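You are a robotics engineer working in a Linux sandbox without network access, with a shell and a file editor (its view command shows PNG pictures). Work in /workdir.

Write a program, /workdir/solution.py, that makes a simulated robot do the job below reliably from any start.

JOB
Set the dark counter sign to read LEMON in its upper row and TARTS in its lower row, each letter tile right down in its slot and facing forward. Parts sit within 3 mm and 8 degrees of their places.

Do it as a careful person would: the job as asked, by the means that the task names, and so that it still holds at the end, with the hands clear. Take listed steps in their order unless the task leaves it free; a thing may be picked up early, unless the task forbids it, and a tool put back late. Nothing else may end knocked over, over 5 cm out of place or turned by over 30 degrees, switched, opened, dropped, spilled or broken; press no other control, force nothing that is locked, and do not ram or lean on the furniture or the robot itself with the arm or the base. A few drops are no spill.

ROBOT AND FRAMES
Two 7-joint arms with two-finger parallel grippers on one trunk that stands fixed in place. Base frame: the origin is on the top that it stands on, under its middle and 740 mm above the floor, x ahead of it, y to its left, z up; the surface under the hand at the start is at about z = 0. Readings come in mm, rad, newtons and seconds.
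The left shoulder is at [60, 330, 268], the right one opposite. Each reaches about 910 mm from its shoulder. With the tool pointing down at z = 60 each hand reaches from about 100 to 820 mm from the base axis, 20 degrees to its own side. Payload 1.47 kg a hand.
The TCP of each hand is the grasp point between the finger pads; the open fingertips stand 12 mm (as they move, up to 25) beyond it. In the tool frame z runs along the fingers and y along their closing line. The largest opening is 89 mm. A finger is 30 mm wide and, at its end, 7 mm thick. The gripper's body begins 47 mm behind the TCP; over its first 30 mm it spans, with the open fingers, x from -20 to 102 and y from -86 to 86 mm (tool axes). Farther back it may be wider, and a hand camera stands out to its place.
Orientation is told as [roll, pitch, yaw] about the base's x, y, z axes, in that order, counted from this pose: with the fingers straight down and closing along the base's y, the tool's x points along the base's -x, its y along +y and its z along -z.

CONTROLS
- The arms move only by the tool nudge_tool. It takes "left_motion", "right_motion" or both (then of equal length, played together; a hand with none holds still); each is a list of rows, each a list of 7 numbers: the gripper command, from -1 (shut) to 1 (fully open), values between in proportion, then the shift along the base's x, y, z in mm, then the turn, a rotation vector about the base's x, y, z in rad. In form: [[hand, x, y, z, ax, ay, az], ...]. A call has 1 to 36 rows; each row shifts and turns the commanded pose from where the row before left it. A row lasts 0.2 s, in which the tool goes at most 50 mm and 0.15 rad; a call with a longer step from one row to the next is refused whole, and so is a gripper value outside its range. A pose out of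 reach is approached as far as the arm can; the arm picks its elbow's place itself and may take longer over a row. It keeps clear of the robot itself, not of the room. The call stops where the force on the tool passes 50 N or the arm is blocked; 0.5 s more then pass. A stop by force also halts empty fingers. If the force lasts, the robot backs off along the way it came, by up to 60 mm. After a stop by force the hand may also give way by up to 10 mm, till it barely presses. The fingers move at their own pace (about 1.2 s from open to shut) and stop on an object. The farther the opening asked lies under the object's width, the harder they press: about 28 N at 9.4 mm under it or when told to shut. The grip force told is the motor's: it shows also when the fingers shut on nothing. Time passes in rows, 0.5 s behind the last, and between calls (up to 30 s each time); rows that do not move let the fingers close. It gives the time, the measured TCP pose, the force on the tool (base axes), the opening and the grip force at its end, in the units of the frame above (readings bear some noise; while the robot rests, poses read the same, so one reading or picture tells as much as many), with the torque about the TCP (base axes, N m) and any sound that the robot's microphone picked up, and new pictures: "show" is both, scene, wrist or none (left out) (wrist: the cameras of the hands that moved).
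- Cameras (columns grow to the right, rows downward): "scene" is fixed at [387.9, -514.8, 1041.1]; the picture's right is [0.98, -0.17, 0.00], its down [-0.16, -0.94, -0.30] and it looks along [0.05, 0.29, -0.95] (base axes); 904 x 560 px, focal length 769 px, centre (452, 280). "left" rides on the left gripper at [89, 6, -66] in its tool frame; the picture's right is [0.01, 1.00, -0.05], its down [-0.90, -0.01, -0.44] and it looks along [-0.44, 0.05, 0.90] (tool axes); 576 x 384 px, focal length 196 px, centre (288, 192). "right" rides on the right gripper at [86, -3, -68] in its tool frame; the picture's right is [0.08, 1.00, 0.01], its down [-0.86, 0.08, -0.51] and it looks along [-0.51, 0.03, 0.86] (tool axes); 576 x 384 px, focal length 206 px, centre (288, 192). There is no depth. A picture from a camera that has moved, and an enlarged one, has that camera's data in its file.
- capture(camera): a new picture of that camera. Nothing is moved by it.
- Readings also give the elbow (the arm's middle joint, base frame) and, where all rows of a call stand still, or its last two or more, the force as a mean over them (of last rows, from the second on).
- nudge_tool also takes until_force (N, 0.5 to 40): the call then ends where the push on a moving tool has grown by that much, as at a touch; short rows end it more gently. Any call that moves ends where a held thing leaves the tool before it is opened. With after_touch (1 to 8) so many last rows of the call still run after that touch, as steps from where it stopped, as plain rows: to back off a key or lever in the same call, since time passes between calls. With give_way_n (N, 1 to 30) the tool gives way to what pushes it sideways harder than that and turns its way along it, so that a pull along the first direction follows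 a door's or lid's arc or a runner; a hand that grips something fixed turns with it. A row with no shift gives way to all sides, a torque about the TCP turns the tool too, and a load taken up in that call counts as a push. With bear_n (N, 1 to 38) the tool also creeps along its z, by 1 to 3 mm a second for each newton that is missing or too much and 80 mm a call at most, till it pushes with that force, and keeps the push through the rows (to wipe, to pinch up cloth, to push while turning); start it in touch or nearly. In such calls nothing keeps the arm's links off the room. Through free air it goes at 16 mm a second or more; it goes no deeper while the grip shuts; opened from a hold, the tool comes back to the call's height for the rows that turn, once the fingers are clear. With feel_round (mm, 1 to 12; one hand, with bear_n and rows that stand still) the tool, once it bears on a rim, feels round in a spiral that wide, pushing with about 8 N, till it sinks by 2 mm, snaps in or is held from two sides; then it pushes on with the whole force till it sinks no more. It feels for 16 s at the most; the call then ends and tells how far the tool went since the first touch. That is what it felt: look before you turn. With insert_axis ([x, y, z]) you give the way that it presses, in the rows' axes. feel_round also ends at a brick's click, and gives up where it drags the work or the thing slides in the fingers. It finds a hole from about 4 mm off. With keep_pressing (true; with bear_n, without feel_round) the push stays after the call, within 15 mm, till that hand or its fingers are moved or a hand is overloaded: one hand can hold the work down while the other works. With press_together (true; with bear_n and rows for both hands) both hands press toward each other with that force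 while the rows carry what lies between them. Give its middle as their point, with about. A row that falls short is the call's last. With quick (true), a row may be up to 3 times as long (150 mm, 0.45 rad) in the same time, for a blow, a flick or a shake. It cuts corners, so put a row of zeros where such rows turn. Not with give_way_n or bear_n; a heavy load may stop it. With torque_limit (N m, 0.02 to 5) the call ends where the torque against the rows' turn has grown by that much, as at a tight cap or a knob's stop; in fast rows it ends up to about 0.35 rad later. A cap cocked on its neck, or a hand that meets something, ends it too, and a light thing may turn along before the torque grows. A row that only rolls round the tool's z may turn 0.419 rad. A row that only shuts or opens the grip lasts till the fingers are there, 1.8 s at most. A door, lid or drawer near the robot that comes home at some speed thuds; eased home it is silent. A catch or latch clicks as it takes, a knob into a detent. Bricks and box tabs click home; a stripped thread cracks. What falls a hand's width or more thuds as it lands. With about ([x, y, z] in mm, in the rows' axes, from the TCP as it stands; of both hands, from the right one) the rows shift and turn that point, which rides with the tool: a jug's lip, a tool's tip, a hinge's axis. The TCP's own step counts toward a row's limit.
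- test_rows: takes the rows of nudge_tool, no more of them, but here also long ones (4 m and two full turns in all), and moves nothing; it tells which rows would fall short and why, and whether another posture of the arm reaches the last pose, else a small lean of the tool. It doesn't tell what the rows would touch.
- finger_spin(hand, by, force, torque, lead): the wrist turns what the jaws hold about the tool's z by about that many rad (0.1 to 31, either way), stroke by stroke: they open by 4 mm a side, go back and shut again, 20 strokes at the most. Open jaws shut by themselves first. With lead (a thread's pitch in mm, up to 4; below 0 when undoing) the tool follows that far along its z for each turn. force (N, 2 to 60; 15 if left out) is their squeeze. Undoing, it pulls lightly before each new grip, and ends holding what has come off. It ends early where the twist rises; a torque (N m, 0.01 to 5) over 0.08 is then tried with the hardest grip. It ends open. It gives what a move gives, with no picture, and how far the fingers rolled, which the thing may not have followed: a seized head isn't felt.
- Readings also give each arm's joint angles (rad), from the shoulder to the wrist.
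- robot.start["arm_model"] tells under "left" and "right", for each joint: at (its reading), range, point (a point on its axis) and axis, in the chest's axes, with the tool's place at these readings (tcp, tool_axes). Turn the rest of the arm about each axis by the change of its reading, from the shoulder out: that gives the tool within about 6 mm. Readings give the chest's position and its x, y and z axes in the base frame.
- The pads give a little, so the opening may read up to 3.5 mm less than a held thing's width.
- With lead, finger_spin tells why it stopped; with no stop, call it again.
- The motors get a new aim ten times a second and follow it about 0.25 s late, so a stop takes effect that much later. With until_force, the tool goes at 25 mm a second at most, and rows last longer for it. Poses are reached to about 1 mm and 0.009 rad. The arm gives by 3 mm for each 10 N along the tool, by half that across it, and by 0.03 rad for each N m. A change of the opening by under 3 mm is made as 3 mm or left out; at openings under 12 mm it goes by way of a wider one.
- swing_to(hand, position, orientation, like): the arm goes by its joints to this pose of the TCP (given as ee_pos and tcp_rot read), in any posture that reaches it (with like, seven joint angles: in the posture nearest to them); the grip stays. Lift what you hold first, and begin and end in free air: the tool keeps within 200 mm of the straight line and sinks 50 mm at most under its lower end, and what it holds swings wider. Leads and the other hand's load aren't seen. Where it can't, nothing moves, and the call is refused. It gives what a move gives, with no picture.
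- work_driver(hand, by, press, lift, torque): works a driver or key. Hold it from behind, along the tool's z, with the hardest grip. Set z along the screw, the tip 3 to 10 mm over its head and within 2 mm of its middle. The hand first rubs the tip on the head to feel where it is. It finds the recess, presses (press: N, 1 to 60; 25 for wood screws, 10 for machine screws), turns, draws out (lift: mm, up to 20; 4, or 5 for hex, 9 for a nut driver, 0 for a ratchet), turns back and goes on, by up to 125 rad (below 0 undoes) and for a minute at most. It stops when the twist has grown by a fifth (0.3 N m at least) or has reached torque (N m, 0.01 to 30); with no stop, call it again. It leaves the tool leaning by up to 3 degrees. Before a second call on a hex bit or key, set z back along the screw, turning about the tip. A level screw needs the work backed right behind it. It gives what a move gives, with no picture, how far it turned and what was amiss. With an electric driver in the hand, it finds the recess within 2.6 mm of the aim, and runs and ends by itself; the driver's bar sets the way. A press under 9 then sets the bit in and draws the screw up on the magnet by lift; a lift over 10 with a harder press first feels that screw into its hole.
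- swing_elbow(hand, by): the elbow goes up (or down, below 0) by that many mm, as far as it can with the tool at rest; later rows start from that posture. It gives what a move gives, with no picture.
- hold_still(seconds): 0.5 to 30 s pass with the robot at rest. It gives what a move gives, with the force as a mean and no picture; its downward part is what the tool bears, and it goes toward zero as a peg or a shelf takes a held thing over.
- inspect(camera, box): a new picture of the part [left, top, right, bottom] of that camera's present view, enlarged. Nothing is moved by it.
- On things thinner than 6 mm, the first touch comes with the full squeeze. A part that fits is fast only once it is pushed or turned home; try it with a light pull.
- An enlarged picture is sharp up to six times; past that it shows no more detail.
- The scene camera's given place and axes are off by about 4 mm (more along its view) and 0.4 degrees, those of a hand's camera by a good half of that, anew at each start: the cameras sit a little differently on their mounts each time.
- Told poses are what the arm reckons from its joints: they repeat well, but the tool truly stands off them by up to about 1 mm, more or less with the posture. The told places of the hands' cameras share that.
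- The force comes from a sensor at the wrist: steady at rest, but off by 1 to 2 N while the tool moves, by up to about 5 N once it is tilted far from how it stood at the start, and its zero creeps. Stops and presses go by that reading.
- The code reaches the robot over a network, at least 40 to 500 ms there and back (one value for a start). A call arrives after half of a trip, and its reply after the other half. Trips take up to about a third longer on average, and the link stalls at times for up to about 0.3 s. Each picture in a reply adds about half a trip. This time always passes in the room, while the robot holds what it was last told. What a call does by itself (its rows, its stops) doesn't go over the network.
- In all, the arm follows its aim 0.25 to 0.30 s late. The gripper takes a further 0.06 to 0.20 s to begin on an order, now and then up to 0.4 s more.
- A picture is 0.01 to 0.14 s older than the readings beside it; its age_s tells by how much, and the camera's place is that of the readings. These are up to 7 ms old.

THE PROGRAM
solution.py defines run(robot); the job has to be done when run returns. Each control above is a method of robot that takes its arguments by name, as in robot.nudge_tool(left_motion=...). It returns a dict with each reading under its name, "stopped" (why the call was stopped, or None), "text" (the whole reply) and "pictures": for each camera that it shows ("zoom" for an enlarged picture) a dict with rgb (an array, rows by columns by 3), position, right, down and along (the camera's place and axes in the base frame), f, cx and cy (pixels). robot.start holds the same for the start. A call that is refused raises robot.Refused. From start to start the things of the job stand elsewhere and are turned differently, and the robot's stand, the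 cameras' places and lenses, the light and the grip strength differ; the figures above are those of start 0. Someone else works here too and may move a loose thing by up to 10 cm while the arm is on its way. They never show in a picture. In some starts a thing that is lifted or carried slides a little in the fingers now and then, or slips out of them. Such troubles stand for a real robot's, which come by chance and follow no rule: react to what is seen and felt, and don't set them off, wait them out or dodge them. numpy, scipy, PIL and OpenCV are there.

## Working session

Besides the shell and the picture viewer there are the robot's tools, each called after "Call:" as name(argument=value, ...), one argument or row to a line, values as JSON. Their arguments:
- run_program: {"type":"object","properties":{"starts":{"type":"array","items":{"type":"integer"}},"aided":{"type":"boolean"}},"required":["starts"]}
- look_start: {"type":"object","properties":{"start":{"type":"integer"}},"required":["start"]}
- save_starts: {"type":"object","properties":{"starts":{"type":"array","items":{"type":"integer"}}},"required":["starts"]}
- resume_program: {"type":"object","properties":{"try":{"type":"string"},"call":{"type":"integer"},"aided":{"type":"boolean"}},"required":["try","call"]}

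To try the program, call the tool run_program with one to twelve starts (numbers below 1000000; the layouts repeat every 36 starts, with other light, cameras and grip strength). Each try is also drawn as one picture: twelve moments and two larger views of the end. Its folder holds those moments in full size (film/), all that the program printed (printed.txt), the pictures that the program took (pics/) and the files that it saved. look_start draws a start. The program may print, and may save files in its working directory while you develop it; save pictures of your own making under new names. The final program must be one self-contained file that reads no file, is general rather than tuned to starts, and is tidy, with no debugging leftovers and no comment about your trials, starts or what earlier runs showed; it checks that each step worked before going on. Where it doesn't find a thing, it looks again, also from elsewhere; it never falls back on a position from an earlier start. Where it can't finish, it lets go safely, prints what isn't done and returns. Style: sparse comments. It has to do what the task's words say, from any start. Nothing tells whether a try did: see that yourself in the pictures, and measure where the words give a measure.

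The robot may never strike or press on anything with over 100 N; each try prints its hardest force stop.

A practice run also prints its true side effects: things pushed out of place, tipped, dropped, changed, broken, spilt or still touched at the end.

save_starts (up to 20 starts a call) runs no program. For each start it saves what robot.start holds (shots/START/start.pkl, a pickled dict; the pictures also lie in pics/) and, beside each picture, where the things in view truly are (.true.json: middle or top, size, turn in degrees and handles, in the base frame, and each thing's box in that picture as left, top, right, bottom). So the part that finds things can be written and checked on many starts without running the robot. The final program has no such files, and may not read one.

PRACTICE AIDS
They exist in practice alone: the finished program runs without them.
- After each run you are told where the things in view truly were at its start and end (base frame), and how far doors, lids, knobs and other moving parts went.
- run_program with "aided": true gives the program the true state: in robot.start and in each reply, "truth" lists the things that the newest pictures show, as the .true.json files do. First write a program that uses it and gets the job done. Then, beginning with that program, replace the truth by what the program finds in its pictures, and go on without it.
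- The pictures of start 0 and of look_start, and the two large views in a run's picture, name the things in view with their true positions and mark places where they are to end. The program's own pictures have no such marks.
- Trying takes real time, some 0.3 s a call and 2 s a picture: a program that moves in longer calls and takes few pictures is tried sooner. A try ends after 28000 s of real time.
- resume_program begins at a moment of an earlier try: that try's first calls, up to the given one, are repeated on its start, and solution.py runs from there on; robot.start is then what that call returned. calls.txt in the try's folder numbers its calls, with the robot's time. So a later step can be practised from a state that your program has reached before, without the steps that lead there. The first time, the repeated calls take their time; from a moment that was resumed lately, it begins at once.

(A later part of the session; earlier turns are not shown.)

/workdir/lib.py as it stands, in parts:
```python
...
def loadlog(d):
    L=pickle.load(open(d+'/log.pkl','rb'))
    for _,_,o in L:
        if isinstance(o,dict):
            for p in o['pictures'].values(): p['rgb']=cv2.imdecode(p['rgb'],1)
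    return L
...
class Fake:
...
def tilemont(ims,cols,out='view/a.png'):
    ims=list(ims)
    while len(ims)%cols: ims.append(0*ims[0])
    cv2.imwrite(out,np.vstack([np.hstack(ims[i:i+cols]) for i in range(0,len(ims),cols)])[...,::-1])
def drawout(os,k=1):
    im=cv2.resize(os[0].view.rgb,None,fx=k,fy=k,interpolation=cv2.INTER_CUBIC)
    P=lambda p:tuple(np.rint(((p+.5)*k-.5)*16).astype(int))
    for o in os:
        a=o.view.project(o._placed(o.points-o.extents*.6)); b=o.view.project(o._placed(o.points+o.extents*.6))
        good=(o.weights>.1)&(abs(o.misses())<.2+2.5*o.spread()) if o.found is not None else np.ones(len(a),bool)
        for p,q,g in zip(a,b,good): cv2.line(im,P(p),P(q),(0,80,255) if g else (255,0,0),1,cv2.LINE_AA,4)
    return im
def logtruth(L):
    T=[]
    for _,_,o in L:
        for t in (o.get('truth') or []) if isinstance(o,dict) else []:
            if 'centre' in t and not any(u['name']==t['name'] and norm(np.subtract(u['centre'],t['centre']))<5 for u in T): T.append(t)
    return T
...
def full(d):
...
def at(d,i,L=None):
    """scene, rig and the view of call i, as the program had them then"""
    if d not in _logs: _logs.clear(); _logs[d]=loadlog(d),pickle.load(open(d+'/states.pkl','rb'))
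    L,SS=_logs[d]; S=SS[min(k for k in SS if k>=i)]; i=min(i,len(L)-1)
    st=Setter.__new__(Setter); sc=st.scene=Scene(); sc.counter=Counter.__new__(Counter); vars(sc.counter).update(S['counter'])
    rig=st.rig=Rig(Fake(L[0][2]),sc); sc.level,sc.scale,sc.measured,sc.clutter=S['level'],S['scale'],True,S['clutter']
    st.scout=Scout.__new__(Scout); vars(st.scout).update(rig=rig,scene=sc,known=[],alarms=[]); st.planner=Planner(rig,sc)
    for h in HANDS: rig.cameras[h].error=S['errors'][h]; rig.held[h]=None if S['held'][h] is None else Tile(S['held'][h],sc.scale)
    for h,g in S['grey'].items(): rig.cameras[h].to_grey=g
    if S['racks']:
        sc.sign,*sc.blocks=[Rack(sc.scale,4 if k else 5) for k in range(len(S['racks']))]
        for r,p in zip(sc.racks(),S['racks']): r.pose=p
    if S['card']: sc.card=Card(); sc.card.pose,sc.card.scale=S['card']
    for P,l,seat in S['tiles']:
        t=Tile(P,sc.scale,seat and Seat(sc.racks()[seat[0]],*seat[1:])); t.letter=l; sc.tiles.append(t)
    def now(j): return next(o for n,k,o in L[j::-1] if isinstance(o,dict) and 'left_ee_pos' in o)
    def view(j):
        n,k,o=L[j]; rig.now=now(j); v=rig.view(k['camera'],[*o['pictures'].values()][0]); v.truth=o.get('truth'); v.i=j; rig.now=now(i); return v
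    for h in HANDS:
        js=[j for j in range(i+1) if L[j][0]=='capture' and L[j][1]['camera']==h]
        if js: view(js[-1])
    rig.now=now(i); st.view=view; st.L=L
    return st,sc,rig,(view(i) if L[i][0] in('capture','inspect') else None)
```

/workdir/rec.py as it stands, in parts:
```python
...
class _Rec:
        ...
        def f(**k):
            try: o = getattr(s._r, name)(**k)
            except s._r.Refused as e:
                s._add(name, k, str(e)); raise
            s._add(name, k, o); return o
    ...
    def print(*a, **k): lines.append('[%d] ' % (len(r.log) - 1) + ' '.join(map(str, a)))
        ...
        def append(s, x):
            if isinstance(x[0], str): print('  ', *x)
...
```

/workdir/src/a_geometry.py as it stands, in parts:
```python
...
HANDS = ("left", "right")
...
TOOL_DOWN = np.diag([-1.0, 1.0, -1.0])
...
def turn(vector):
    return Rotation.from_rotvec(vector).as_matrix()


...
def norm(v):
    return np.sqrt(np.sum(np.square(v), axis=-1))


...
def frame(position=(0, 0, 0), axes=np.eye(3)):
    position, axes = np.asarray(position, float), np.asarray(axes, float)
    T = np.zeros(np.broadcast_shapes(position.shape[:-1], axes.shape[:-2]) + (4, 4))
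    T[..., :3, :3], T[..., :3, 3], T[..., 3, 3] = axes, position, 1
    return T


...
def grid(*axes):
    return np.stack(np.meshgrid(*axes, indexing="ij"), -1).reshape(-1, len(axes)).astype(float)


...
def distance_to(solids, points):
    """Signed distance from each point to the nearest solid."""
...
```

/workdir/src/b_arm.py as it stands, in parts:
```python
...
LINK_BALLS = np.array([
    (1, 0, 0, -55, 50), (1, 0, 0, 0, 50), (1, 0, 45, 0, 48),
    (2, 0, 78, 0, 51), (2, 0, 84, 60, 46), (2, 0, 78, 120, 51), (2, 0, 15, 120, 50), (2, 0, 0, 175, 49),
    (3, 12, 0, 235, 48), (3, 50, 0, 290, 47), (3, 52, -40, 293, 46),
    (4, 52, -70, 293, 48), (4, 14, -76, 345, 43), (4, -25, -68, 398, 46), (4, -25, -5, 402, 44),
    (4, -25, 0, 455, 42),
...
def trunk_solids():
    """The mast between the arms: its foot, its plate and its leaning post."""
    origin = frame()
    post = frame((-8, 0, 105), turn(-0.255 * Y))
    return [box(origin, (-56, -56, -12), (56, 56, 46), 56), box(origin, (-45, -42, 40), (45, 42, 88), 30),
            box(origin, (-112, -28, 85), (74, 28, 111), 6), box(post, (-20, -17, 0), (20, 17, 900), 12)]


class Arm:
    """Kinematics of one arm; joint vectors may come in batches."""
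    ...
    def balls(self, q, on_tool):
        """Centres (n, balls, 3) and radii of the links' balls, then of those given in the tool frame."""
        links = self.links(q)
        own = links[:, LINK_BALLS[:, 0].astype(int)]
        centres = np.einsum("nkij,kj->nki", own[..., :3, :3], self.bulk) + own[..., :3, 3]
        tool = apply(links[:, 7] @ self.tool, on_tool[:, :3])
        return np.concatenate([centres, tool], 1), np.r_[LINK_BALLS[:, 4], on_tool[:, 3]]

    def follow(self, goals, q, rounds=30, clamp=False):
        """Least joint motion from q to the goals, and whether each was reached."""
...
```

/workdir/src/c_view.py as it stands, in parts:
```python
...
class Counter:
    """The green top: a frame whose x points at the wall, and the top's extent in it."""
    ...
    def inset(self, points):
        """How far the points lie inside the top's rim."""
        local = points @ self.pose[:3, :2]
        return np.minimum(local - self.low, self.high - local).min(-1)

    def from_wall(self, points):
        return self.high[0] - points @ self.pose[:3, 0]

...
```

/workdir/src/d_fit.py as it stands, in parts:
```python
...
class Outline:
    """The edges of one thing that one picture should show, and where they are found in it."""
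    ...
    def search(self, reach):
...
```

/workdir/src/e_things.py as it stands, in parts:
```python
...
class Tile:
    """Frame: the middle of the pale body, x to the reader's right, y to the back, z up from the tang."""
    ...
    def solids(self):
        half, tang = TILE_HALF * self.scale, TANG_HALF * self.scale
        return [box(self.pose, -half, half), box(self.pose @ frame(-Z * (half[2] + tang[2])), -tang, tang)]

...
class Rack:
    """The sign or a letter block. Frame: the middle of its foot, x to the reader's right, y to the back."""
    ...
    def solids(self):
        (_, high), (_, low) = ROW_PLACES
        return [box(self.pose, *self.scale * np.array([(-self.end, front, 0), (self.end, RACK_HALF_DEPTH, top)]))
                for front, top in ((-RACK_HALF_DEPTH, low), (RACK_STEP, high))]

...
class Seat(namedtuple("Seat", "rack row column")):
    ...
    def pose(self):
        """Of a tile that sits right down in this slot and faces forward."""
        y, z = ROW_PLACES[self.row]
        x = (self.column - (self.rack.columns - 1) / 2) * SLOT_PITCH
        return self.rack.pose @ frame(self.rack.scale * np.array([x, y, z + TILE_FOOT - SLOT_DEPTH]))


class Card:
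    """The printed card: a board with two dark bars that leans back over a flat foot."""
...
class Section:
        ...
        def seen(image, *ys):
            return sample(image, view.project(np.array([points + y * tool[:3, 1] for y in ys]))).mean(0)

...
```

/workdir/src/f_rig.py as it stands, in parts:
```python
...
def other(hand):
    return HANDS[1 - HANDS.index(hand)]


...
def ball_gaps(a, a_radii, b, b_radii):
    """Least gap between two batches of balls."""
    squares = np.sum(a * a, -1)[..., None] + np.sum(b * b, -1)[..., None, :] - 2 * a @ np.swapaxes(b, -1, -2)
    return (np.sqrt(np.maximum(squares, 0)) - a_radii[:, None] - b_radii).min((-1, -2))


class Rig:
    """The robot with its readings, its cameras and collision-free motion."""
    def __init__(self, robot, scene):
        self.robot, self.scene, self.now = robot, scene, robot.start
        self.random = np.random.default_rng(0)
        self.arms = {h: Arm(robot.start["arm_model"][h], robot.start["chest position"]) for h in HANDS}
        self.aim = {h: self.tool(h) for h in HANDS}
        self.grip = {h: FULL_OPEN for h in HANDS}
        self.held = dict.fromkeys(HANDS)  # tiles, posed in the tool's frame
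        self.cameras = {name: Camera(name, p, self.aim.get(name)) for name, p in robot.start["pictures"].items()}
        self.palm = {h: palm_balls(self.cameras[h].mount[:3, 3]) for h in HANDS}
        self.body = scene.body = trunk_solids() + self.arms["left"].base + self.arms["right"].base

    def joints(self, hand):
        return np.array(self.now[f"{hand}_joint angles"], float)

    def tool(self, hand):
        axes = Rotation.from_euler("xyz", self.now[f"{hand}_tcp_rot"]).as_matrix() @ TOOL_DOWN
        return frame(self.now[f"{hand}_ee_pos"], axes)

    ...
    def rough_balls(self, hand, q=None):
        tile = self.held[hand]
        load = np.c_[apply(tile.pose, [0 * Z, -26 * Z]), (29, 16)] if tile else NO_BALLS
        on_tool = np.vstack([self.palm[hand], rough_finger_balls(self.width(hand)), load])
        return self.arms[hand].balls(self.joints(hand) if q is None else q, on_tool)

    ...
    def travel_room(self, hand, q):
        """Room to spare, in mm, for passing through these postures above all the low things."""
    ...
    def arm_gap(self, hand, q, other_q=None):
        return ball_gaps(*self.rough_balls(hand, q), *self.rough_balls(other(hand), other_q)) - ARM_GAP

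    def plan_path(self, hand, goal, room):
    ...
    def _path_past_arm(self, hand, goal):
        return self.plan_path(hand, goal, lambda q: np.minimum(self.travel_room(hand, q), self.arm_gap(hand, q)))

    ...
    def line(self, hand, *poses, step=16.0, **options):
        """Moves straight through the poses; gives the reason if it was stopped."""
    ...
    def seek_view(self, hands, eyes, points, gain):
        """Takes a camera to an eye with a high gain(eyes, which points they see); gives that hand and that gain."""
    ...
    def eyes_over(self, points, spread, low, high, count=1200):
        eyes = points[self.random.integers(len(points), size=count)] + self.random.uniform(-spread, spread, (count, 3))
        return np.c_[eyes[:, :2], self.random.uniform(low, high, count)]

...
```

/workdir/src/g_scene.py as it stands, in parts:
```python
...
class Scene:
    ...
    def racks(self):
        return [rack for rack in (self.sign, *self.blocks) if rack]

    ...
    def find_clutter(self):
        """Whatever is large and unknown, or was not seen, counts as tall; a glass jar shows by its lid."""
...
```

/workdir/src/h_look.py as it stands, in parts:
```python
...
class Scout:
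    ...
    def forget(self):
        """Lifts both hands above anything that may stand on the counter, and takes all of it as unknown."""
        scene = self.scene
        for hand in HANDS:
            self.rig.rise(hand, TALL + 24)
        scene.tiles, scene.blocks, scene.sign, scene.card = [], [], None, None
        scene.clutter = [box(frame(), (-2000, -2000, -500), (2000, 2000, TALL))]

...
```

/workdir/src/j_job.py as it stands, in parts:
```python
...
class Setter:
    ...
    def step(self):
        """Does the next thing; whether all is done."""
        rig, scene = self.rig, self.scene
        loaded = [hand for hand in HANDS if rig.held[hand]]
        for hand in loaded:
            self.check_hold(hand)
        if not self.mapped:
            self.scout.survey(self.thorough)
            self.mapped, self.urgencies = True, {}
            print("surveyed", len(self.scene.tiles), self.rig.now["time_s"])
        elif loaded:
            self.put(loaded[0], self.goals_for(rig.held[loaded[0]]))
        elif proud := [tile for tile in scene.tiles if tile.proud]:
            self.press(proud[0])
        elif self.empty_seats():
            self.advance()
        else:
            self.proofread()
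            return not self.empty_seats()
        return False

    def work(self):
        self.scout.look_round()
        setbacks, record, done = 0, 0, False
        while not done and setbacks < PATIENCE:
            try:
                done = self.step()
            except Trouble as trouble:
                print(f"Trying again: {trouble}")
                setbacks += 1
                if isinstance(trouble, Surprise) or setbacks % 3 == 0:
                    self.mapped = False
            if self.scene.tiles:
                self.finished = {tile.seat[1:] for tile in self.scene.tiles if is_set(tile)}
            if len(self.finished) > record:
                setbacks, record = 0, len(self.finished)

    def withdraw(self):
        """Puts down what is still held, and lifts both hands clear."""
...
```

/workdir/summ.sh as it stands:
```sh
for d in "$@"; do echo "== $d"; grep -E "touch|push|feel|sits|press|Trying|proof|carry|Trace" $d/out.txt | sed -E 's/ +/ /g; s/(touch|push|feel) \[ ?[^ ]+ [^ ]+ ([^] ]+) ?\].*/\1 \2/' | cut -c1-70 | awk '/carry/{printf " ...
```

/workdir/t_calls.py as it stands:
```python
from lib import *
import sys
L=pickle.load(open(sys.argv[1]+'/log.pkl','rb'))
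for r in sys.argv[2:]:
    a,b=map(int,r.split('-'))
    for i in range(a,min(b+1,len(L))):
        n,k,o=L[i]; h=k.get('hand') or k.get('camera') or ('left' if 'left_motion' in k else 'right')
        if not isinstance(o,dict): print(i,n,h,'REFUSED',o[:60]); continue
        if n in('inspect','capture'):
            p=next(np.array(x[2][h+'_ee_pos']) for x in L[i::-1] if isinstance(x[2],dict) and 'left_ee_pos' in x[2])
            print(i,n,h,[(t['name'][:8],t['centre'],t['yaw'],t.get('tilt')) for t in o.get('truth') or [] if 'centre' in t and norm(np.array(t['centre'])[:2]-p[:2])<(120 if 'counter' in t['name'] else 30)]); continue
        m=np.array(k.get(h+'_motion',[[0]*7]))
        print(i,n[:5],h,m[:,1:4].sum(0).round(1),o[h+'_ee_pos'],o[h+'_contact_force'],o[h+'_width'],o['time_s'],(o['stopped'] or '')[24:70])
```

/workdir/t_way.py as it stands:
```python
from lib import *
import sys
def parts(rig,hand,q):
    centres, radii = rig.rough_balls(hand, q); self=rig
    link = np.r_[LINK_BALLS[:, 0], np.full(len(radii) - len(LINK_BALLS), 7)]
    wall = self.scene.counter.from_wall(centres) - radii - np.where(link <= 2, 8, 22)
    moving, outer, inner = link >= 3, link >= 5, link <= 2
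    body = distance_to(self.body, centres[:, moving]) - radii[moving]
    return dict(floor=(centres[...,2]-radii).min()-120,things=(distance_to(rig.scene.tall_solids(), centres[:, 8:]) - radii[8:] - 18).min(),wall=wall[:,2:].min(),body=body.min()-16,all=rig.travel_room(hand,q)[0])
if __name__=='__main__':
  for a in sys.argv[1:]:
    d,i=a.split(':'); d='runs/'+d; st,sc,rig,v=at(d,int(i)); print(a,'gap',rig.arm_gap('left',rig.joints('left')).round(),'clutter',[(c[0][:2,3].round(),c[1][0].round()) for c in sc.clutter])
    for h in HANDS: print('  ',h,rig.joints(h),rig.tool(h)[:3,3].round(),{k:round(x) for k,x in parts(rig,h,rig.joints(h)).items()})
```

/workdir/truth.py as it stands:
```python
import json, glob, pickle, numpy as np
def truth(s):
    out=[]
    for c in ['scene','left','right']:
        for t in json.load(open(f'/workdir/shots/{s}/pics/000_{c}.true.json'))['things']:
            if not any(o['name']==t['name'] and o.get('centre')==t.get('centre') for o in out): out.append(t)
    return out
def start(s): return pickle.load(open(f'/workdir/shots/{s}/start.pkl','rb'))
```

```bash
cd /workdir && cat > kin.py <<'E'
# kinematic dry run of the whole job on a recorded scene
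from lib import *
import lib,sys,time,re,copy,os
def load(d):
    if os.path.exists(d+'/states.pkl'):
        i=int(re.search(r'\[(\d+)\] (carry)',open(d+'/out.txt').read())[1]); SS=pickle.load(open(d+'/states.pkl','rb')); st,sc,rig,v=at(d,max(k for k in SS if k<=i)); L=st.L
    else: sc,rig,V,L,S=full(d); sc.find_clutter(); sc.views=[]
    T=[t for t in logtruth(L) if 'tile' in t['name']]
    for t in sc.tiles:
        if not t.letter and T: t.letter=min(T,key=lambda u:norm(t.pose[:3,3]-u['centre']))['name'][7].upper()
    start={k:v for k,v in L[0][2].items() if k!='truth'}; now={k:v for k,v in rig.now.items() if k not in('truth','pictures')}
    return dict(start=start,now=now,tiles=[(t.pose,t.letter,t.seat and (sc.racks().index(t.seat.rack),*t.seat[1:])) for t in sc.tiles],racks=[r.pose for r in sc.racks()],card=sc.card and (sc.card.pose,sc.card.scale),clutter=sc.clutter,level=sc.level,scale=sc.scale,counter=vars(sc.counter))
class Dry(Fake):
    def __init__(s,S):
        s.start=S['start']; s.now=dict(S['now']); s.arms={h:Arm(s.start['arm_model'][h],s.start['chest position']) for h in HANDS}; s.n=0; s.rig=None
    def set(s,h,q):
        T=s.arms[h].pose(q); s.now={**s.now,'stopped':None,h+'_joint angles':list(q),h+'_ee_pos':T[:3,3],h+'_tcp_rot':Rotation.from_matrix(T[:3,:3]@TOOL_DOWN).as_euler('xyz')}; return s.now
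    def swing_to(s,hand,like,**k): s.n+=1; return s.set(hand,np.array(like))
    def nudge_tool(s,**k):
        h='left' if 'left_motion' in k else 'right'; q=np.array(s.now[h+'_joint angles']); T=s.arms[h].pose(q)
        for r in k[h+'_motion']:
            T=frame(T[:3,3]+r[1:4],turn(r[4:])@T[:3,:3]); q=s.arms[h].follow(T,q)[0][0]
        s.now[h+'_width']=max(89*(r[0]+1)/2,13); return s.set(h,q)
def make(S,seed=0):
    r=Dry(S); st=Setter.__new__(Setter); sc=Scene(); sc.counter=Counter.__new__(Counter); vars(sc.counter).update(S['counter'])
    _s,_c=lib.Scene,lib.Scout
    class FS(Scout):
        def __init__(s,rig,scene): s.rig,s.scene=rig,scene; s.rng=np.random.default_rng(seed); s.surveys=0
        def look_round(s): pass
        def survey(s,thorough):
            s.surveys+=1; keep=dict(vars(sc)); s.forget(); spots=grid(np.arange(0,700,90),np.arange(-600,600,90),[20]); spots=spots[sc.counter.inset(spots)>40]
            try:
                for p in spots[s.rng.permutation(len(spots))[:4]]:
                    h,_=s.rig.seek_view(HANDS,s.rig.eyes_over(p[None],60,320,400,500),p[None],lambda e,seen:seen[:,0]*1.)
                    if not h: notes.append('noview')
            finally: vars(sc).update(keep)
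        def read_tiles(s,*a): pass
        def glance(s,*a): pass
        def confirm(s,*a): pass
        def confirm_rack(s,*a): pass
        def see_grip(s,h): return s.rig.held[h].pose
        def sits_home(s,*a): return s.rng.random()<.4
    lib.Scene,lib.Scout=(lambda:sc),FS; st.__init__(r); lib.Scene,lib.Scout=_s,_c
    rig=st.rig; rig.now=r.now; rig.aim={h:rig.tool(h) for h in HANDS}; rig.close_up=lambda *a:None; st.holds=lambda *a:True; st.mapped=True; rig.random=np.random.default_rng(seed)
    def bear(h,place,force): rig.line(h,frame(place+(2 if rig.held[h] else 4)*Z,rig.aim[h][:3,:3]))
    rig.bear=bear
    sc.level,sc.scale,sc.measured,sc.clutter=S['level'],S['scale'],True,S['clutter']
    sc.sign,*sc.blocks=[Rack(sc.scale,4 if k else 5) for k in range(len(S['racks']))]
    for k,p in zip(sc.racks(),S['racks']): k.pose=p
    if S['card']: sc.card=Card(); sc.card.pose,sc.card.scale=S['card']
    for P,l,seat in S['tiles']:
        t=Tile(P,sc.scale,seat and Seat(sc.racks()[seat[0]],*seat[1:])); t.letter=l; sc.tiles.append(t)
    return st,sc,rig,r
notes=[]
def say(*a):
    if a[0]=='carry': notes.append('%s%s%.1f'%(a[1],a[3][0],a[4])+('' if a[6][2]>cur.level+38 else '>%d,%d'%tuple(a[6][:2])))
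    elif a[0]!='surveyed': notes.append('!'+str(a[0]).replace('Trying again: ','')[:34])
lib.print=say
def run1(name,seed=0,edit=None):
    global cur
    S=pickle.load(open('kin/%s.pkl'%name,'rb')); st,sc,rig,r=make(S,seed); cur=sc; notes.clear(); t=time.process_time()
    if edit: edit(st)
    st.work(); st.withdraw()
    print(name,'OK' if len(st.finished)==10 else 'FAIL',r.n,'sw %.0fs'%(time.process_time()-t),' '.join(k+('x%d'%n if (n:=len(list(g)))>1 else '') for k,g in itertools.groupby(notes))[:330],flush=True)
    return st
if __name__=='__main__':
    if sys.argv[1]=='add':
        for d in sys.argv[2:]: pickle.dump(load(d),open('kin/%s.pkl'%d.split('start')[1],'wb'))
    else:
        for a in sys.argv[1:]: run1(*a.split(':')[:1],int((a+':0').split(':')[1]))
E
mkdir -p kin; export OMP_NUM_THREADS=1 OPENBLAS_NUM_THREADS=1; (python3 kin.py add runs/021_* runs/008_start{14,20,25} & python3 kin.py add runs/022_* runs/008_start{26,4}; wait); ls kin; (timeout 500 python3 kin.py 5 9 15 & timeout 500 python3 kin.py 17 29 21; wait)
```

```text
0.pkl
1.pkl
15.pkl
17.pkl
18.pkl
2.pkl
21.pkl
29.pkl
5.pkl
9.pkl
17 FAIL 73 sw 28s Lr2.9>400,-25 Lr4.2>375,25 Ll0.9 Tr1.4>400,-50 Tr2.0 Sr1.6 Rr1.3 Tr0.8 Al1.1 !the other arm cannot make wayx10
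5 OK 91 sw 43s Sl2.8 !the other arm cannot make way Sr3.5 !the other arm cannot make wayx2 noview !the other arm cannot make wayx2 Tr1.6 Or1.9 Rr2.2 Al1.1 Tr1.0 Nl0.9 Lr1.4 Er1.2 Ml0.3
29 OK 63 sw 31s Tr1.4 !no free way past the other arm Al1.1 !no free way past the other arm Al1.9 El1.0 Ll1.4 Rl0.7 Ol0.2 Ml0.4 Tr0.6 Nl0.4 Sr0.7
9 OK 74 sw 47s Lr3.7>-200,125 !the other arm cannot make way Lr4.5>-200,125 !the other arm cannot make way Ll4.5>-200,125 Ll2.7>-200,125 Lr4.2 Rl0.9 Ar1.0 Sr0.4 Tr0.6 !no free way for the arm Tr0.3 !no free way for the arm Or0.3 Ml0.2 Er0.7 Nl0.2
21 OK 58 sw 38s Sr3.3>-200,100 Sl0.9 Tl0.4 Tl1.1 Al0.5 Rl0.1 Ol0.7 Ml0.3 Nl0.4 El0.4 Ll0.4
15 OK 77 sw 11s Ll3.1 Tr2.1 Ar0.7 Rl0.8 Sr0.5 Er1.0 Tr0.8 Ml0.6 Nr1.0 Or1.0Traceback (most recent call last):
  File "/workdir/kin.py", line 68, in <module>
    for d in sys.argv[2:]: pickle.dump(load(d),open('kin/%s.pkl'%d.split('start')[1],'wb'))
                                       ~~~~^^^
  File "/workdir/kin.py", line 7, in load
    else: sc,rig,V,L,S=full(d); sc.find_clutter(); sc.views=[]
                       ~~~~^^^
  File "/workdir/lib.py", line 58, in full
    sc,rig,V,L,S=restore(d)
                 ~~~~~~~^^^
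  File "/workdir/lib.py", line 45, in restore
    S=pickle.load(open(d+'/scene.pkl','rb')); sc=Scene(); sc.counter=Counter.__new__(Counter); vars(sc.counter).update(S['counter'])
                  ~~~~^^^^^^^^^^^^^^^^^^^^^
FileNotFoundError: [Errno 2] No such file or directory: 'runs/008_start14/scene.pkl'
Traceback (most recent call last):
  File "/workdir/kin.py", line 68, in <module>
    for d in sys.argv[2:]: pickle.dump(load(d),open('kin/%s.pkl'%d.split('start')[1],'wb'))
                                       ~~~~^^^
  File "/workdir/kin.py", line 7, in load
    else: sc,rig,V,L,S=full(d); sc.find_clutter(); sc.views=[]
                       ~~~~^^^
  File "/workdir/lib.py", line 58, in full
    sc,rig,V,L,S=restore(d)
                 ~~~~~~~^^^
  File "/workdir/lib.py", line 45, in restore
    S=pickle.load(open(d+'/scene.pkl','rb')); sc=Scene(); sc.counter=Counter.__new__(Counter); vars(sc.counter).update(S['counter'])
                  ~~~~^^^^^^^^^^^^^^^^^^^^^
FileNotFoundError: [Errno 2] No such file or directory: 'runs/008_start26/scene.pkl'
```

```bash
cd /workdir && ls runs/*/scene.pkl; export OMP_NUM_THREADS=1 OPENBLAS_NUM_THREADS=1; cat > t_way2.py <<'E'
from kin import *
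import kin
from t_way import parts
_mw=Rig.make_way; seen=[0]
def mw(self,hand,needed):
    ok=_mw(self,hand,needed)
    if not ok and seen[0]<3 and len(needed)<16:
        seen[0]+=1
        arm,now=self.arms[hand],self.joints(hand); rng=np.random.default_rng(0); n=6000
        q=np.c_[rng.uniform(-3.1,3.1,n),rng.uniform(-1.2,.9,n),rng.uniform(-1.6,1.6,n),rng.uniform(.6,2.8,n),rng.uniform(-1,1,n),rng.uniform(.3,2.2,n),rng.uniform(-3,3,n)]
        room=self.travel_room(hand,q); c,r=self.rough_balls(other(hand),needed); q0=q; q=q[room>0]
        gaps=np.array([ball_gaps(*self.rough_balls(hand,p),c,r).min() for p in q]); ag=self.arm_gap(hand,q)
        print(hand,now,'other now',self.tool(other(hand))[:3,3].round(),'needs',self.arms[other(hand)].pose(needed[1 if len(needed)>1 else 0])[:3,3].round(),len(q),'gap>45:',(gaps>45).sum(),'and free now',((gaps>45)&(ag>0)).sum(),'max',gaps.max().round(),'shoulder-wall',self.scene.counter.from_wall(arm.shoulder).round(), 'wall dir',self.scene.counter.pose[:2,0])
        for k in np.argsort(-gaps)[:3]:
            t=time.time(); p=self._path_past_arm(hand,q[k]); p2=self.plan_path(hand,q[k],lambda x:self.travel_room(hand,x)); print('    ',q[k],gaps[k].round(),p and len(p),p2 and len(p2),round(time.time()-t,1))
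    return ok
Rig.make_way=mw
for a in sys.argv[1:]: seen[0]=0; run1(*a.split(':')[:1],int((a+':0').split(':')[1]))
E
(python3 t_way2.py 17 15:1 15:2 >o1.txt & python3 t_way2.py 5 9 > o2.txt; wait); cat o1.txt o2.txt; python3 -c "
from lib import *
s=start(0); print(np.array(s['arm_model']['left']['range']).T)"
```

```text
runs/008_start0/scene.pkl
runs/008_start17/scene.pkl
runs/008_start18/scene.pkl
runs/008_start20/scene.pkl
runs/008_start21/scene.pkl
runs/008_start29/scene.pkl
runs/008_start5/scene.pkl
right [ 0.97 -0.74 -0.87  2.23 -0.54  1.46 -2.23] other now [222. -42. 196.] needs [ 197. -323.   64.] 2072 gap>45: 0 and free now 0 max 12.0 shoulder-wall 558.0 wall dir [ 0.99 -0.16]
     [ 1.14 -0.64  0.91  1.71 -0.42  0.42 -1.98] 12.0 None 3 5.2
     [-2.86  0.24 -0.7   2.06 -0.75  0.8   1.47] 12.0 2 2 0.0
     [ 2.31 -0.05  1.33  1.89 -0.94  1.58  2.27] 12.0 None 3 4.2
right [ 0.97 -0.74 -0.87  2.23 -0.54  1.46 -2.23] other now [222. -42. 196.] needs [ 197. -323.   64.] 2072 gap>45: 0 and free now 0 max 12.0 shoulder-wall 558.0 wall dir [ 0.99 -0.16]
     [ 1.14 -0.64  0.91  1.71 -0.42  0.42 -1.98] 12.0 6 4 2.8
     [-2.86  0.24 -0.7   2.06 -0.75  0.8   1.47] 12.0 2 2 0.0
     [ 2.31 -0.05  1.33  1.89 -0.94  1.58  2.27] 12.0 None 4 4.8
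right [ 0.97 -0.74 -0.87  2.23 -0.54  1.46 -2.23] other now [222. -42. 196.] needs [ 197. -323.   64.] 2072 gap>45: 0 and free now 0 max 12.0 shoulder-wall 558.0 wall dir [ 0.99 -0.16]
     [ 1.14 -0.64  0.91  1.71 -0.42  0.42 -1.98] 12.0 4 4 4.4
     [-2.86  0.24 -0.7   2.06 -0.75  0.8   1.47] 12.0 2 2 0.0
     [ 2.31 -0.05  1.33  1.89 -0.94  1.58  2.27] 12.0 4 3 1.0
17 FAIL 73 sw 61s Lr2.9>400,-25 Lr4.2>375,25 Ll0.9 Tr1.4>400,-50 Tr2.0 Sr1.6 Rr1.3 Tr0.8 Al1.1 !the other arm cannot make wayx10
15 OK 72 sw 15s Ll3.1 Tr2.1 Ar1.3 Rl0.9 Sr0.5 Er0.6 Tr0.7 Ml0.6 Nr1.0 Or1.0
15 OK 62 sw 14s Ll3.1 Tr2.1 Ar0.7 Rl0.6 Sr0.7 El0.6 Tr0.8 Ml0.9 Nr0.9 Or0.1
right [-0.98  0.09 -0.05  1.77  0.08  1.54 -0.64] other now [ 38.  32. 256.] needs [ 262. -387.   49.] 2299 gap>45: 0 and free now 0 max 43.0 shoulder-wall 703.0 wall dir [0.85 0.53]
     [ 1.94  0.16  1.1   1.73 -0.91  1.28 -1.34] 43.0 4 None 4.8
     [ 2.38  0.27  0.99  1.35 -0.23  1.78  1.28] 43.0 None None 6.6
     [ 1.01 -0.07 -1.34  2.06 -0.77  1.8  -0.62] 43.0 2 2 0.0
right [ 0.9  -0.62  0.01  2.77 -0.25  1.73  2.84] other now [ 38.  32. 256.] needs [ 162. -317.   91.] 2299 gap>45: 0 and free now 0 max 22.0 shoulder-wall 703.0 wall dir [0.85 0.53]
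     [ 2.51  0.62  1.07  1.75 -0.37  0.42  0.17] 22.0 None 4 5.8
     [ 2.56  0.74  0.95  1.03  0.1   1.23 -1.28] 22.0 None 4 4.9
     [ 2.42 -0.14  1.15  1.53  0.13  0.86 -1.29] 22.0 4 4 3.4
right [ 0.9  -0.62  0.01  2.77 -0.25  1.73  2.84] other now [ 38.  32. 256.] needs [ 162. -317.   91.] 2299 gap>45: 0 and free now 0 max 22.0 shoulder-wall 703.0 wall dir [0.85 0.53]
     [ 2.5   0.34  0.6   1.91 -0.78  2.06 -2.53] 22.0 5 4 1.7
     [ 2.24  0.3   1.48  1.53 -0.53  1.77 -1.62] 22.0 5 4 1.6
     [ 2.52  0.74  0.8   0.76 -0.75  2.14  0.39] 22.0 5 4 2.0
5 OK 69 sw 85s Sl2.8 !the other arm cannot make way Sr3.5 !the other arm cannot make wayx2 noview !the other arm cannot make wayx2 Tl1.5 !the other arm cannot make way Tr2.2 !the other arm cannot make wayx3 noview !the other arm cannot make wayx2 Ol1.9 Rr1.9 Ar0.8 Lr0.8 Er1.2 Nl0.8 Ml0.6
left [ 2.03 -0.69 -0.3   2.48 -0.15  1.41  0.28] other now [ 486. -439.  234.] needs [ 89. 199.  22.] 1254 gap>45: 0 and free now 0 max 30.0 shoulder-wall 319.0 wall dir [0.68 0.73]
     [ 2.82 -0.64 -0.29  2.41  0.44  2.17 -0.59] 30.0 4 4 0.4
     [ 2.52 -0.75  0.92  2.13 -0.85  1.07 -2.8 ] 30.0 3 4 1.9
     [ 2.39 -0.12 -1.26  1.53 -0.96  0.48  1.27] 30.0 2 2 0.0
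left [ 2.03 -0.69 -0.3   2.48 -0.15  1.41  0.28] other now [ 486. -439.  234.] needs [ 89. 199.  22.] 1254 gap>45: 0 and free now 0 max 30.0 shoulder-wall 319.0 wall dir [0.68 0.73]
     [ 2.82 -0.64 -0.29  2.41  0.44  2.17 -0.59] 30.0 4 4 0.7
     [ 2.52 -0.75  0.92  2.13 -0.85  1.07 -2.8 ] 30.0 4 4 1.3
     [ 2.39 -0.12 -1.26  1.53 -0.96  0.48  1.27] 30.0 2 2 0.0
9 OK 85 sw 43s Lr3.7>-200,125 !the other arm cannot make way Lr4.5>-200,125 !the other arm cannot make way Ll4.4>-200,125 Ll2.7>-200,125 Lr4.2 Rl0.9 Ar1.0 Sr0.4 Tr0.6x2 Ol0.5 Ml0.2 Er0.7 Nl0.2
[[-3.05 -2.02 -3.05 -0.05 -3.05 -1.66 -3.05]
 [ 3.05  2.06  3.05  3.16  3.05  3.11  3.05]]
```

```bash
cd /workdir && python3 t_calls.py runs/022_start5 136-146 | cut -c1-200; awk -F'[][]' '($2>=129&&$2<=146)||($2>=208&&$2<=301)' runs/022_start5/out.txt | cut -c1-120 | grep -v "viewpoint" | tail -62; python3 - <<'E'
from lib import *
st,sc,rig,v=at('runs/022_start5',144)
for i in (143,144,145):
    o=st.L[i][2]
    if 'text' in o: print(o['text'][:300]); print(o.get('right_joint angles'))
E
```

```text
136 nudge right [  0.   0. 144.] [256.7, -405.5, 188.0] [-0.6, 0.3, -0.7] 13.5 247.5 
137 swing right [0 0 0] [258.7, -197.4, 257.5] [-0.9, 0.9, -0.5] 13.5 251.0 
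138 swing_to right REFUSED it found no way there; nothing moved
139 swing right [0 0 0] [163.1, -233.0, 197.6] [0.3, 1.0, -0.3] 13.5 254.1 
140 swing right [0 0 0] [168.3, -295.8, 187.7] [0.1, 0.5, -0.9] 13.5 256.8 
141 inspect right [('counter ', [213.0, -234.0, 20.0], -108.0, 0), ('letter s', [163.0, -313.0, 165.0], -108.0, 0)]
142 inspect right [('counter ', [213.0, -234.0, 20.0], -108.0, 0), ('letter s', [163.0, -313.0, 165.0], -108.0, 0)]
143 nudge right [  -2.2   -8.4 -106. ] [166.6, -304.3, 98.2] [0.0, 1.1, -0.6] 13.5 264.7 
144 nudge right [  0.    0.  105.9] [165.7, -304.8, 203.7] [0.4, 0.8, -0.7] 13.5 267.0 
145 nudge right [0. 0. 0.] [165.8, -304.7, 203.3] [0.4, 0.7, -0.8] 13.5 268.0 
146 nudge left [0.  0.  6.6] [38.4, 32.7, 263.7] [-0.5, -0.1, -0.6] 23.1 269.0 
[129] carry S [ 267. -390.   27.] left 2.8 [ 0.  -0.3 -1. ] [ 163. -312.   39.] 216.2
[129] Trying again: the other arm cannot make way
[129] carry S [ 267. -390.   27.] right 3.5 [ 0.7  0.  -0.7] [ 163. -312.   39.] 216.2
[131]    tile 1.0 22 [ 0.2 -1.7  0. ] 0.2
[133]    tile 1.0 14 [-0.3  0.2  0. ] 0.1
[135]    width 0.0 [-0.6, 0.6, -0.3] 25.0
[141]    grip 3.85 [ 0.8  0.  -0.2] 0.1
[142]    rack 0.56 32 [-1.9 -8.6 -0.1] 0.3
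[145] Trying again: a move ended early: the arm fell short
[208] surveyed 15 371.0
[212]    grip 3.82 [-0.7  0.   5.3] 0.9
[214]    grip 3.82 [-0.1  0.   0.1] 0.0
[215]    rack 1.0 21 [-0.4  1.3  0.3] 0.7
[217]    rack 1.0 43 [ 1.8 -0.1  0.1] 0.8
[219]    touch [0.6 0.8 9.7] [0.0, 2.0, -1.4] 412.9
[220]    bear [ 0.   0.  11.6] [1.4, 0.8, 7.0]
[221]    bear [ 0.3  0.2 11.4] [-0.7, 2.3, 14.1]
[222]    bear [ 0.5  1.  10.4] [-0.1, 2.8, 19.0]
[223]    bear [ 0.5  1.2 10. ] [0.4, 4.2, 19.5]
[224]    push [0.9 0.5 8.3]
[225]    feel [3.5 0.4 6.9] False
[226]    bear [0.  0.3 8.7] [-2.9, 1.9, 14.4]
[227]    bear [0.5 0.7 7.1] [-3.2, 4.8, 18.2]
[228]    bear [0.5 0.8 6.9] [-3.1, 4.9, 17.7]
[232] Trying again: the other arm cannot make way
[287] surveyed 14 540.8
[287] Trying again: the other arm cannot make way
[287] Trying again: the other arm cannot make way
[289]    rack 1.0 98 [1.  0.1 0.6] 0.0
[293]    bear [ 1.3  1.2 11.6] [0.0, 1.5, 6.3]
[294]    bear [ 1.1  1.4 11.4] [0.1, 1.4, 12.5]
[295]    bear [ 0.9  2.5 10.9] [0.9, 4.2, 22.1]
[296]    bear [ 1.8  2.2 10.8] [0.5, 8.2, 29.7]
[297]    bear [ 1.1  0.6 10.8] [1.1, 9.4, 29.1]
[297]    press 6.8
[298]    bear [-3.1 -4.5  5.3] [0.9, -0.8, 13.2]
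[298]    press 1.3
[301] carry T [ 472. -347.   68.] right 1.6 [ 0.5  0.  -0.9] [ 179. -273.   39.] 599.0
time_s: 264.7
left_ee_pos: [38.5, 32.7, 256.7]
left_tcp_rot: [0.012, -0.193, 1.47]
left_contact_force: [-0.1, 0.1, -0.5]
left_torque: [-0.01, -0.02, 0.01]
left_width: 23.1
left_grasp_force: 0.0
left_joint angles: [1.066, -0.504, 0.476, 2.349, 0.199, 1.447, -0.246]
left_elbow: [-10.1, 407.0, 547.0]
r
[0.862, -0.408, -0.003, 2.927, -0.286, 1.377, 2.906]
time_s: 267.0
left_ee_pos: [38.5, 32.7, 256.7]
left_tcp_rot: [0.012, -0.193, 1.47]
left_contact_force: [0.0, 0.1, -0.4]
left_torque: [-0.01, -0.03, 0.02]
left_width: 23.1
left_grasp_force: 0.0
left_joint angles: [1.066, -0.504, 0.476, 2.349, 0.199, 1.447, -0.246]
left_elbow: [-10.1, 407.0, 547.0]
ri
[0.902, -0.681, -0.007, 2.763, -0.264, 1.806, 2.817]
time_s: 268.0
left_ee_pos: [38.5, 32.7, 256.7]
left_tcp_rot: [0.012, -0.193, 1.47]
left_contact_force: [-0.1, 0.1, -0.5]
left_mean force: [-0.08, 0.02, -0.42]
left_torque: [-0.01, -0.04, 0.02]
left_width: 23.1
left_grasp_force: 0.0
left_joint angles: [1.066, -0.504, 0.476, 2.349, 0.199, 1.447, -0.24
[0.902, -0.681, -0.007, 2.763, -0.264, 1.805, 2.819]
```

```bash
cd /workdir && python3 t_calls.py runs/022_start5 288-300 | cut -c1-200; python3 - <<'E'
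from lib import *
st,sc,rig,v=at('runs/022_start5',142); ims=[drawout([Outline(v,sc.sign,sc.solids(sc.sign))])]
def gaps(h,q):
    c,r=rig.arms[h].balls(np.array(q),rig.palm[h]); link=np.r_[LINK_BALLS[:,0],np.full(len(r)-len(LINK_BALLS),7)]; c=c[0]
    D=norm(c[:,None]-c)-r-r[:,None]; B=distance_to(rig.body,c)-r
    own=np.where((link>=5)[:,None]&(link<=2),D,99); f=np.where((link==7)[:,None]&((link==3)|(link==4)),D,99)
    print('own',own.min().round(),np.unravel_index(own.argmin(),own.shape),'fold',f.min().round(),'body',B[link>=3].min().round(), 'l4-l1',np.where((link==4)[:,None]&(link<=2),D,99).min().round())
for i in (143,219,228,297,298): q=st.L[i][2]['right_joint angles']; print(i,q,st.L[i][2]['right_tcp_rot'],st.L[i][2]['stopped']); gaps('right',q)
print(st.L[143][2]['text'][-400:])
st,sc,rig,v=at('runs/022_start5',289); ims.append(v.rgb)
tilemont(ims,2)
E
```

```text
288 swing right [0 0 0] [194.2, -219.7, 223.4] [0.6, 0.7, -1.0] 23.8 572.2 
289 inspect right [('counter ', [215.0, -238.0, 20.0], -107.0, 0)]
290 nudge right [0. 0. 0.] [194.1, -219.8, 223.2] [0.5, 0.5, -0.9] 0.0 574.5 
291 nudge right [ -27.2  -91.3 -117.3] [167.6, -310.2, 106.6] [-0.2, 0.6, -0.5] 0.0 581.8 
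292 nudge right [  0.   0. -21.] [167.9, -310.2, 96.7] [0.0, 0.0, 0.0] 0.0 584.4 hand): the force on the tool changed by as muc
293 nudge right [-0.9 -1.1 -2.4] [168.0, -310.3, 96.6] [0.0, 1.5, 6.3] 0.0 585.9 
294 nudge right [-1.  -1.  -2.4] [167.8, -310.1, 96.4] [0.1, 1.4, 12.5] 0.0 587.3 
295 nudge right [-0.8 -1.2 -2.4] [167.6, -309.0, 95.9] [0.9, 4.2, 22.1] 0.0 588.8 
296 nudge right [-0.7 -2.  -2.4] [168.5, -309.3, 95.8] [0.5, 8.2, 29.7] 0.0 590.2 
297 nudge right [-1.4 -1.8  0. ] [167.8, -310.9, 95.8] [1.1, 9.4, 29.1] 0.0 591.5 
298 nudge right [-1.6 -2.   0. ] [162.8, -318.9, 90.3] [0.9, -0.8, 13.2] 0.0 592.7 
299 nudge right [ 5.3  7.7 12.2] [167.2, -311.4, 99.4] [-0.1, 0.7, -0.7] 0.0 594.4 
300 nudge right [ 27.8  91.2 124.5] [194.9, -220.8, 224.1] [-0.1, 1.1, -1.0] 0.0 597.6 
143 [0.862, -0.408, -0.003, 2.927, -0.286, 1.377, 2.906] [0.002, 0.786, 1.262] None
own 27.0 (np.int64(36), np.int64(0)) fold 99.0 body 29.0 l4-l1 50.0
219 [0.888, -0.218, -0.016, 2.89, -0.293, 1.244, 2.957] [0.007, 0.799, 1.271] stopped in row 7 (right hand): the force on the tool changed by as much as was asked; the commanded pose now lies on the row's line, as far along as the tool got
own 37.0 (np.int64(36), np.int64(0)) fold 99.0 body 37.0 l4-l1 50.0
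228 [0.827, -0.168, 0.016, 2.869, -0.286, 1.225, 2.964] [0.009, 0.81, 1.234] None
own 41.0 (np.int64(36), np.int64(0)) fold 99.0 body 41.0 l4-l1 50.0
297 [1.679, -0.881, -0.974, 2.948, -0.723, 1.669, 0.185] [0.0, -0.682, -1.873] None
own 50.0 (np.int64(35), np.int64(0)) fold 99.0 body 40.0 l4-l1 50.0
298 [1.663, -0.876, -0.983, 2.972, -0.738, 1.663, 0.19] [0.005, -0.7, -1.878] None
own 45.0 (np.int64(35), np.int64(0)) fold 99.0 body 33.0 l4-l1 50.0
 angles: [0.862, -0.408, -0.003, 2.927, -0.286, 1.377, 2.906]
right_elbow: [16.0, -382.0, 558.1]
right hand out of reach, approached as far as the arm can: row 22 (row 22: the arm would meet the robot's body; short by 5.0 mm and 0.0 rad)
right joints allow a turn about the tool's z of: [0.0, -0.698]
chest position: [-0.0, -0.2, 268.0]
chest axes: [[1.0, 0.0, 0.0], [0.0, 1.0, 0.0], [0.0, 0.0, 1.0]]
```

View /workdir/view/a.png

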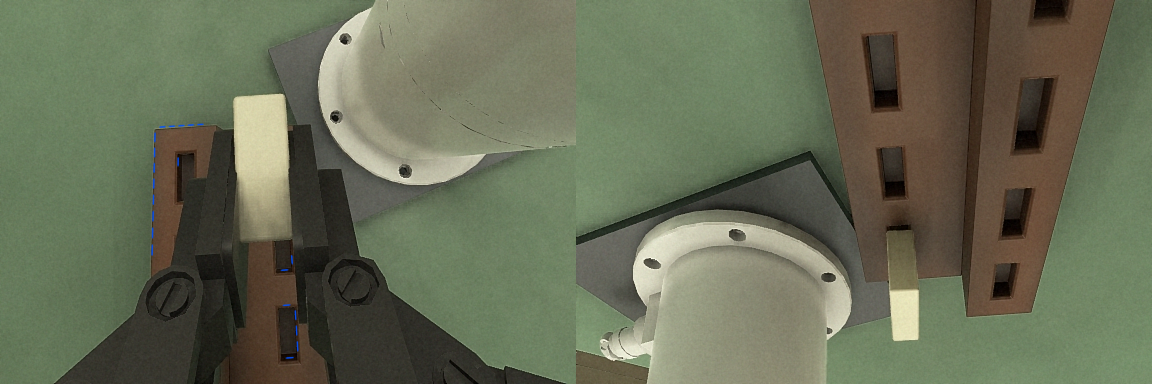

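```bash
cd /workdir && cat > t_self.py <<'E'
from lib import *
import sys,re,collections
best=collections.defaultdict(list)
for d in sys.argv[1:]:
    L=pickle.load(open(d+'/log.pkl','rb')); s=L[0][2]
    for p in s['pictures'].values(): p['rgb']=cv2.imdecode(p['rgb'],1)
    rig=Rig(Fake(s),Scene())
    for i,(n,k,o) in enumerate(L):
        if not isinstance(o,dict) or n not in('nudge_tool','swing_to'): continue
        h=k.get('hand') or ('left' if 'left_motion' in k else 'right'); rig.now=o
        c,r=rig.rough_balls(h); c=c[0]; N=len(LINK_BALLS); grp={'fore':slice(8,16),'wrist':slice(16,N),'palm':slice(N,N+11),'cam':slice(N+11,N+14),'fing':slice(N+14,None)}
        co,ro=rig.rough_balls(other(h)); G={}
        for g,sl in grp.items():
            G[g,'mast']=(distance_to(trunk_solids(),c[sl])-r[sl]).min(); G[g,'ownbase']=(distance_to(rig.arms[h].base[:1],c[sl])-r[sl]).min(); G[g,'otherbase']=(distance_to(rig.arms[other(h)].base[:1],c[sl])-r[sl]).min()
            G[g,'otherarm']=ball_gaps(c[sl],r[sl],co[0],ro)
            if g!='fore': G[g,'upper']=ball_gaps(c[sl],r[sl],c[:8],r[:8])
        for g,v in G.items(): best[g].append(round(v))
        if m:=re.search(r'out of reach[^(]*(\(.*)',o['text']): g=min(G,key=G.get); print(d[5:],i,m[1][:90],g,round(G[g]))
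for g,v in best.items(): print(g,sorted(set(v))[:3],end='; ')
E
python3 t_self.py runs/02[012]_*
```

```text
022_start5 143 (row 22: the arm would meet the robot's body; short by 5.0 mm and 0.0 rad) ('cam', 'upper') 27
('fore', 'mast') [22, 25, 26]; ('fore', 'ownbase') [102]; ('fore', 'otherbase') [102]; ('fore', 'otherarm') [46, 47, 48]; ('wrist', 'mast') [17, 18, 19]; ('wrist', 'ownbase') [61, 75, 76]; ('wrist', 'otherbase') [61, 62, 63]; ('wrist', 'otherarm') [31, 34, 39]; ('wrist', 'upper') [36, 37, 38]; ('palm', 'mast') [10, 12, 14]; ('palm', 'ownbase') [33, 40, 42]; ('palm', 'otherbase') [51, 52, 53]; ('palm', 'otherarm') [37, 38, 43]; ('palm', 'upper') [45, 47, 50]; ('cam', 'mast') [13, 19, 20]; ('cam', 'ownbase') [29, 35, 36]; ('cam', 'otherbase') [58, 59, 62]; ('cam', 'otherarm') [44, 45, 46]; ('cam', 'upper') [20, 27, 34]; ('fing', 'mast') [-1, 0, 1]; ('fing', 'ownbase') [27, 29, 30]; ('fing', 'otherbase') [43, 48, 49]; ('fing', 'otherarm') [30, 41, 42]; ('fing', 'upper') [26, 27, 30]; 
```

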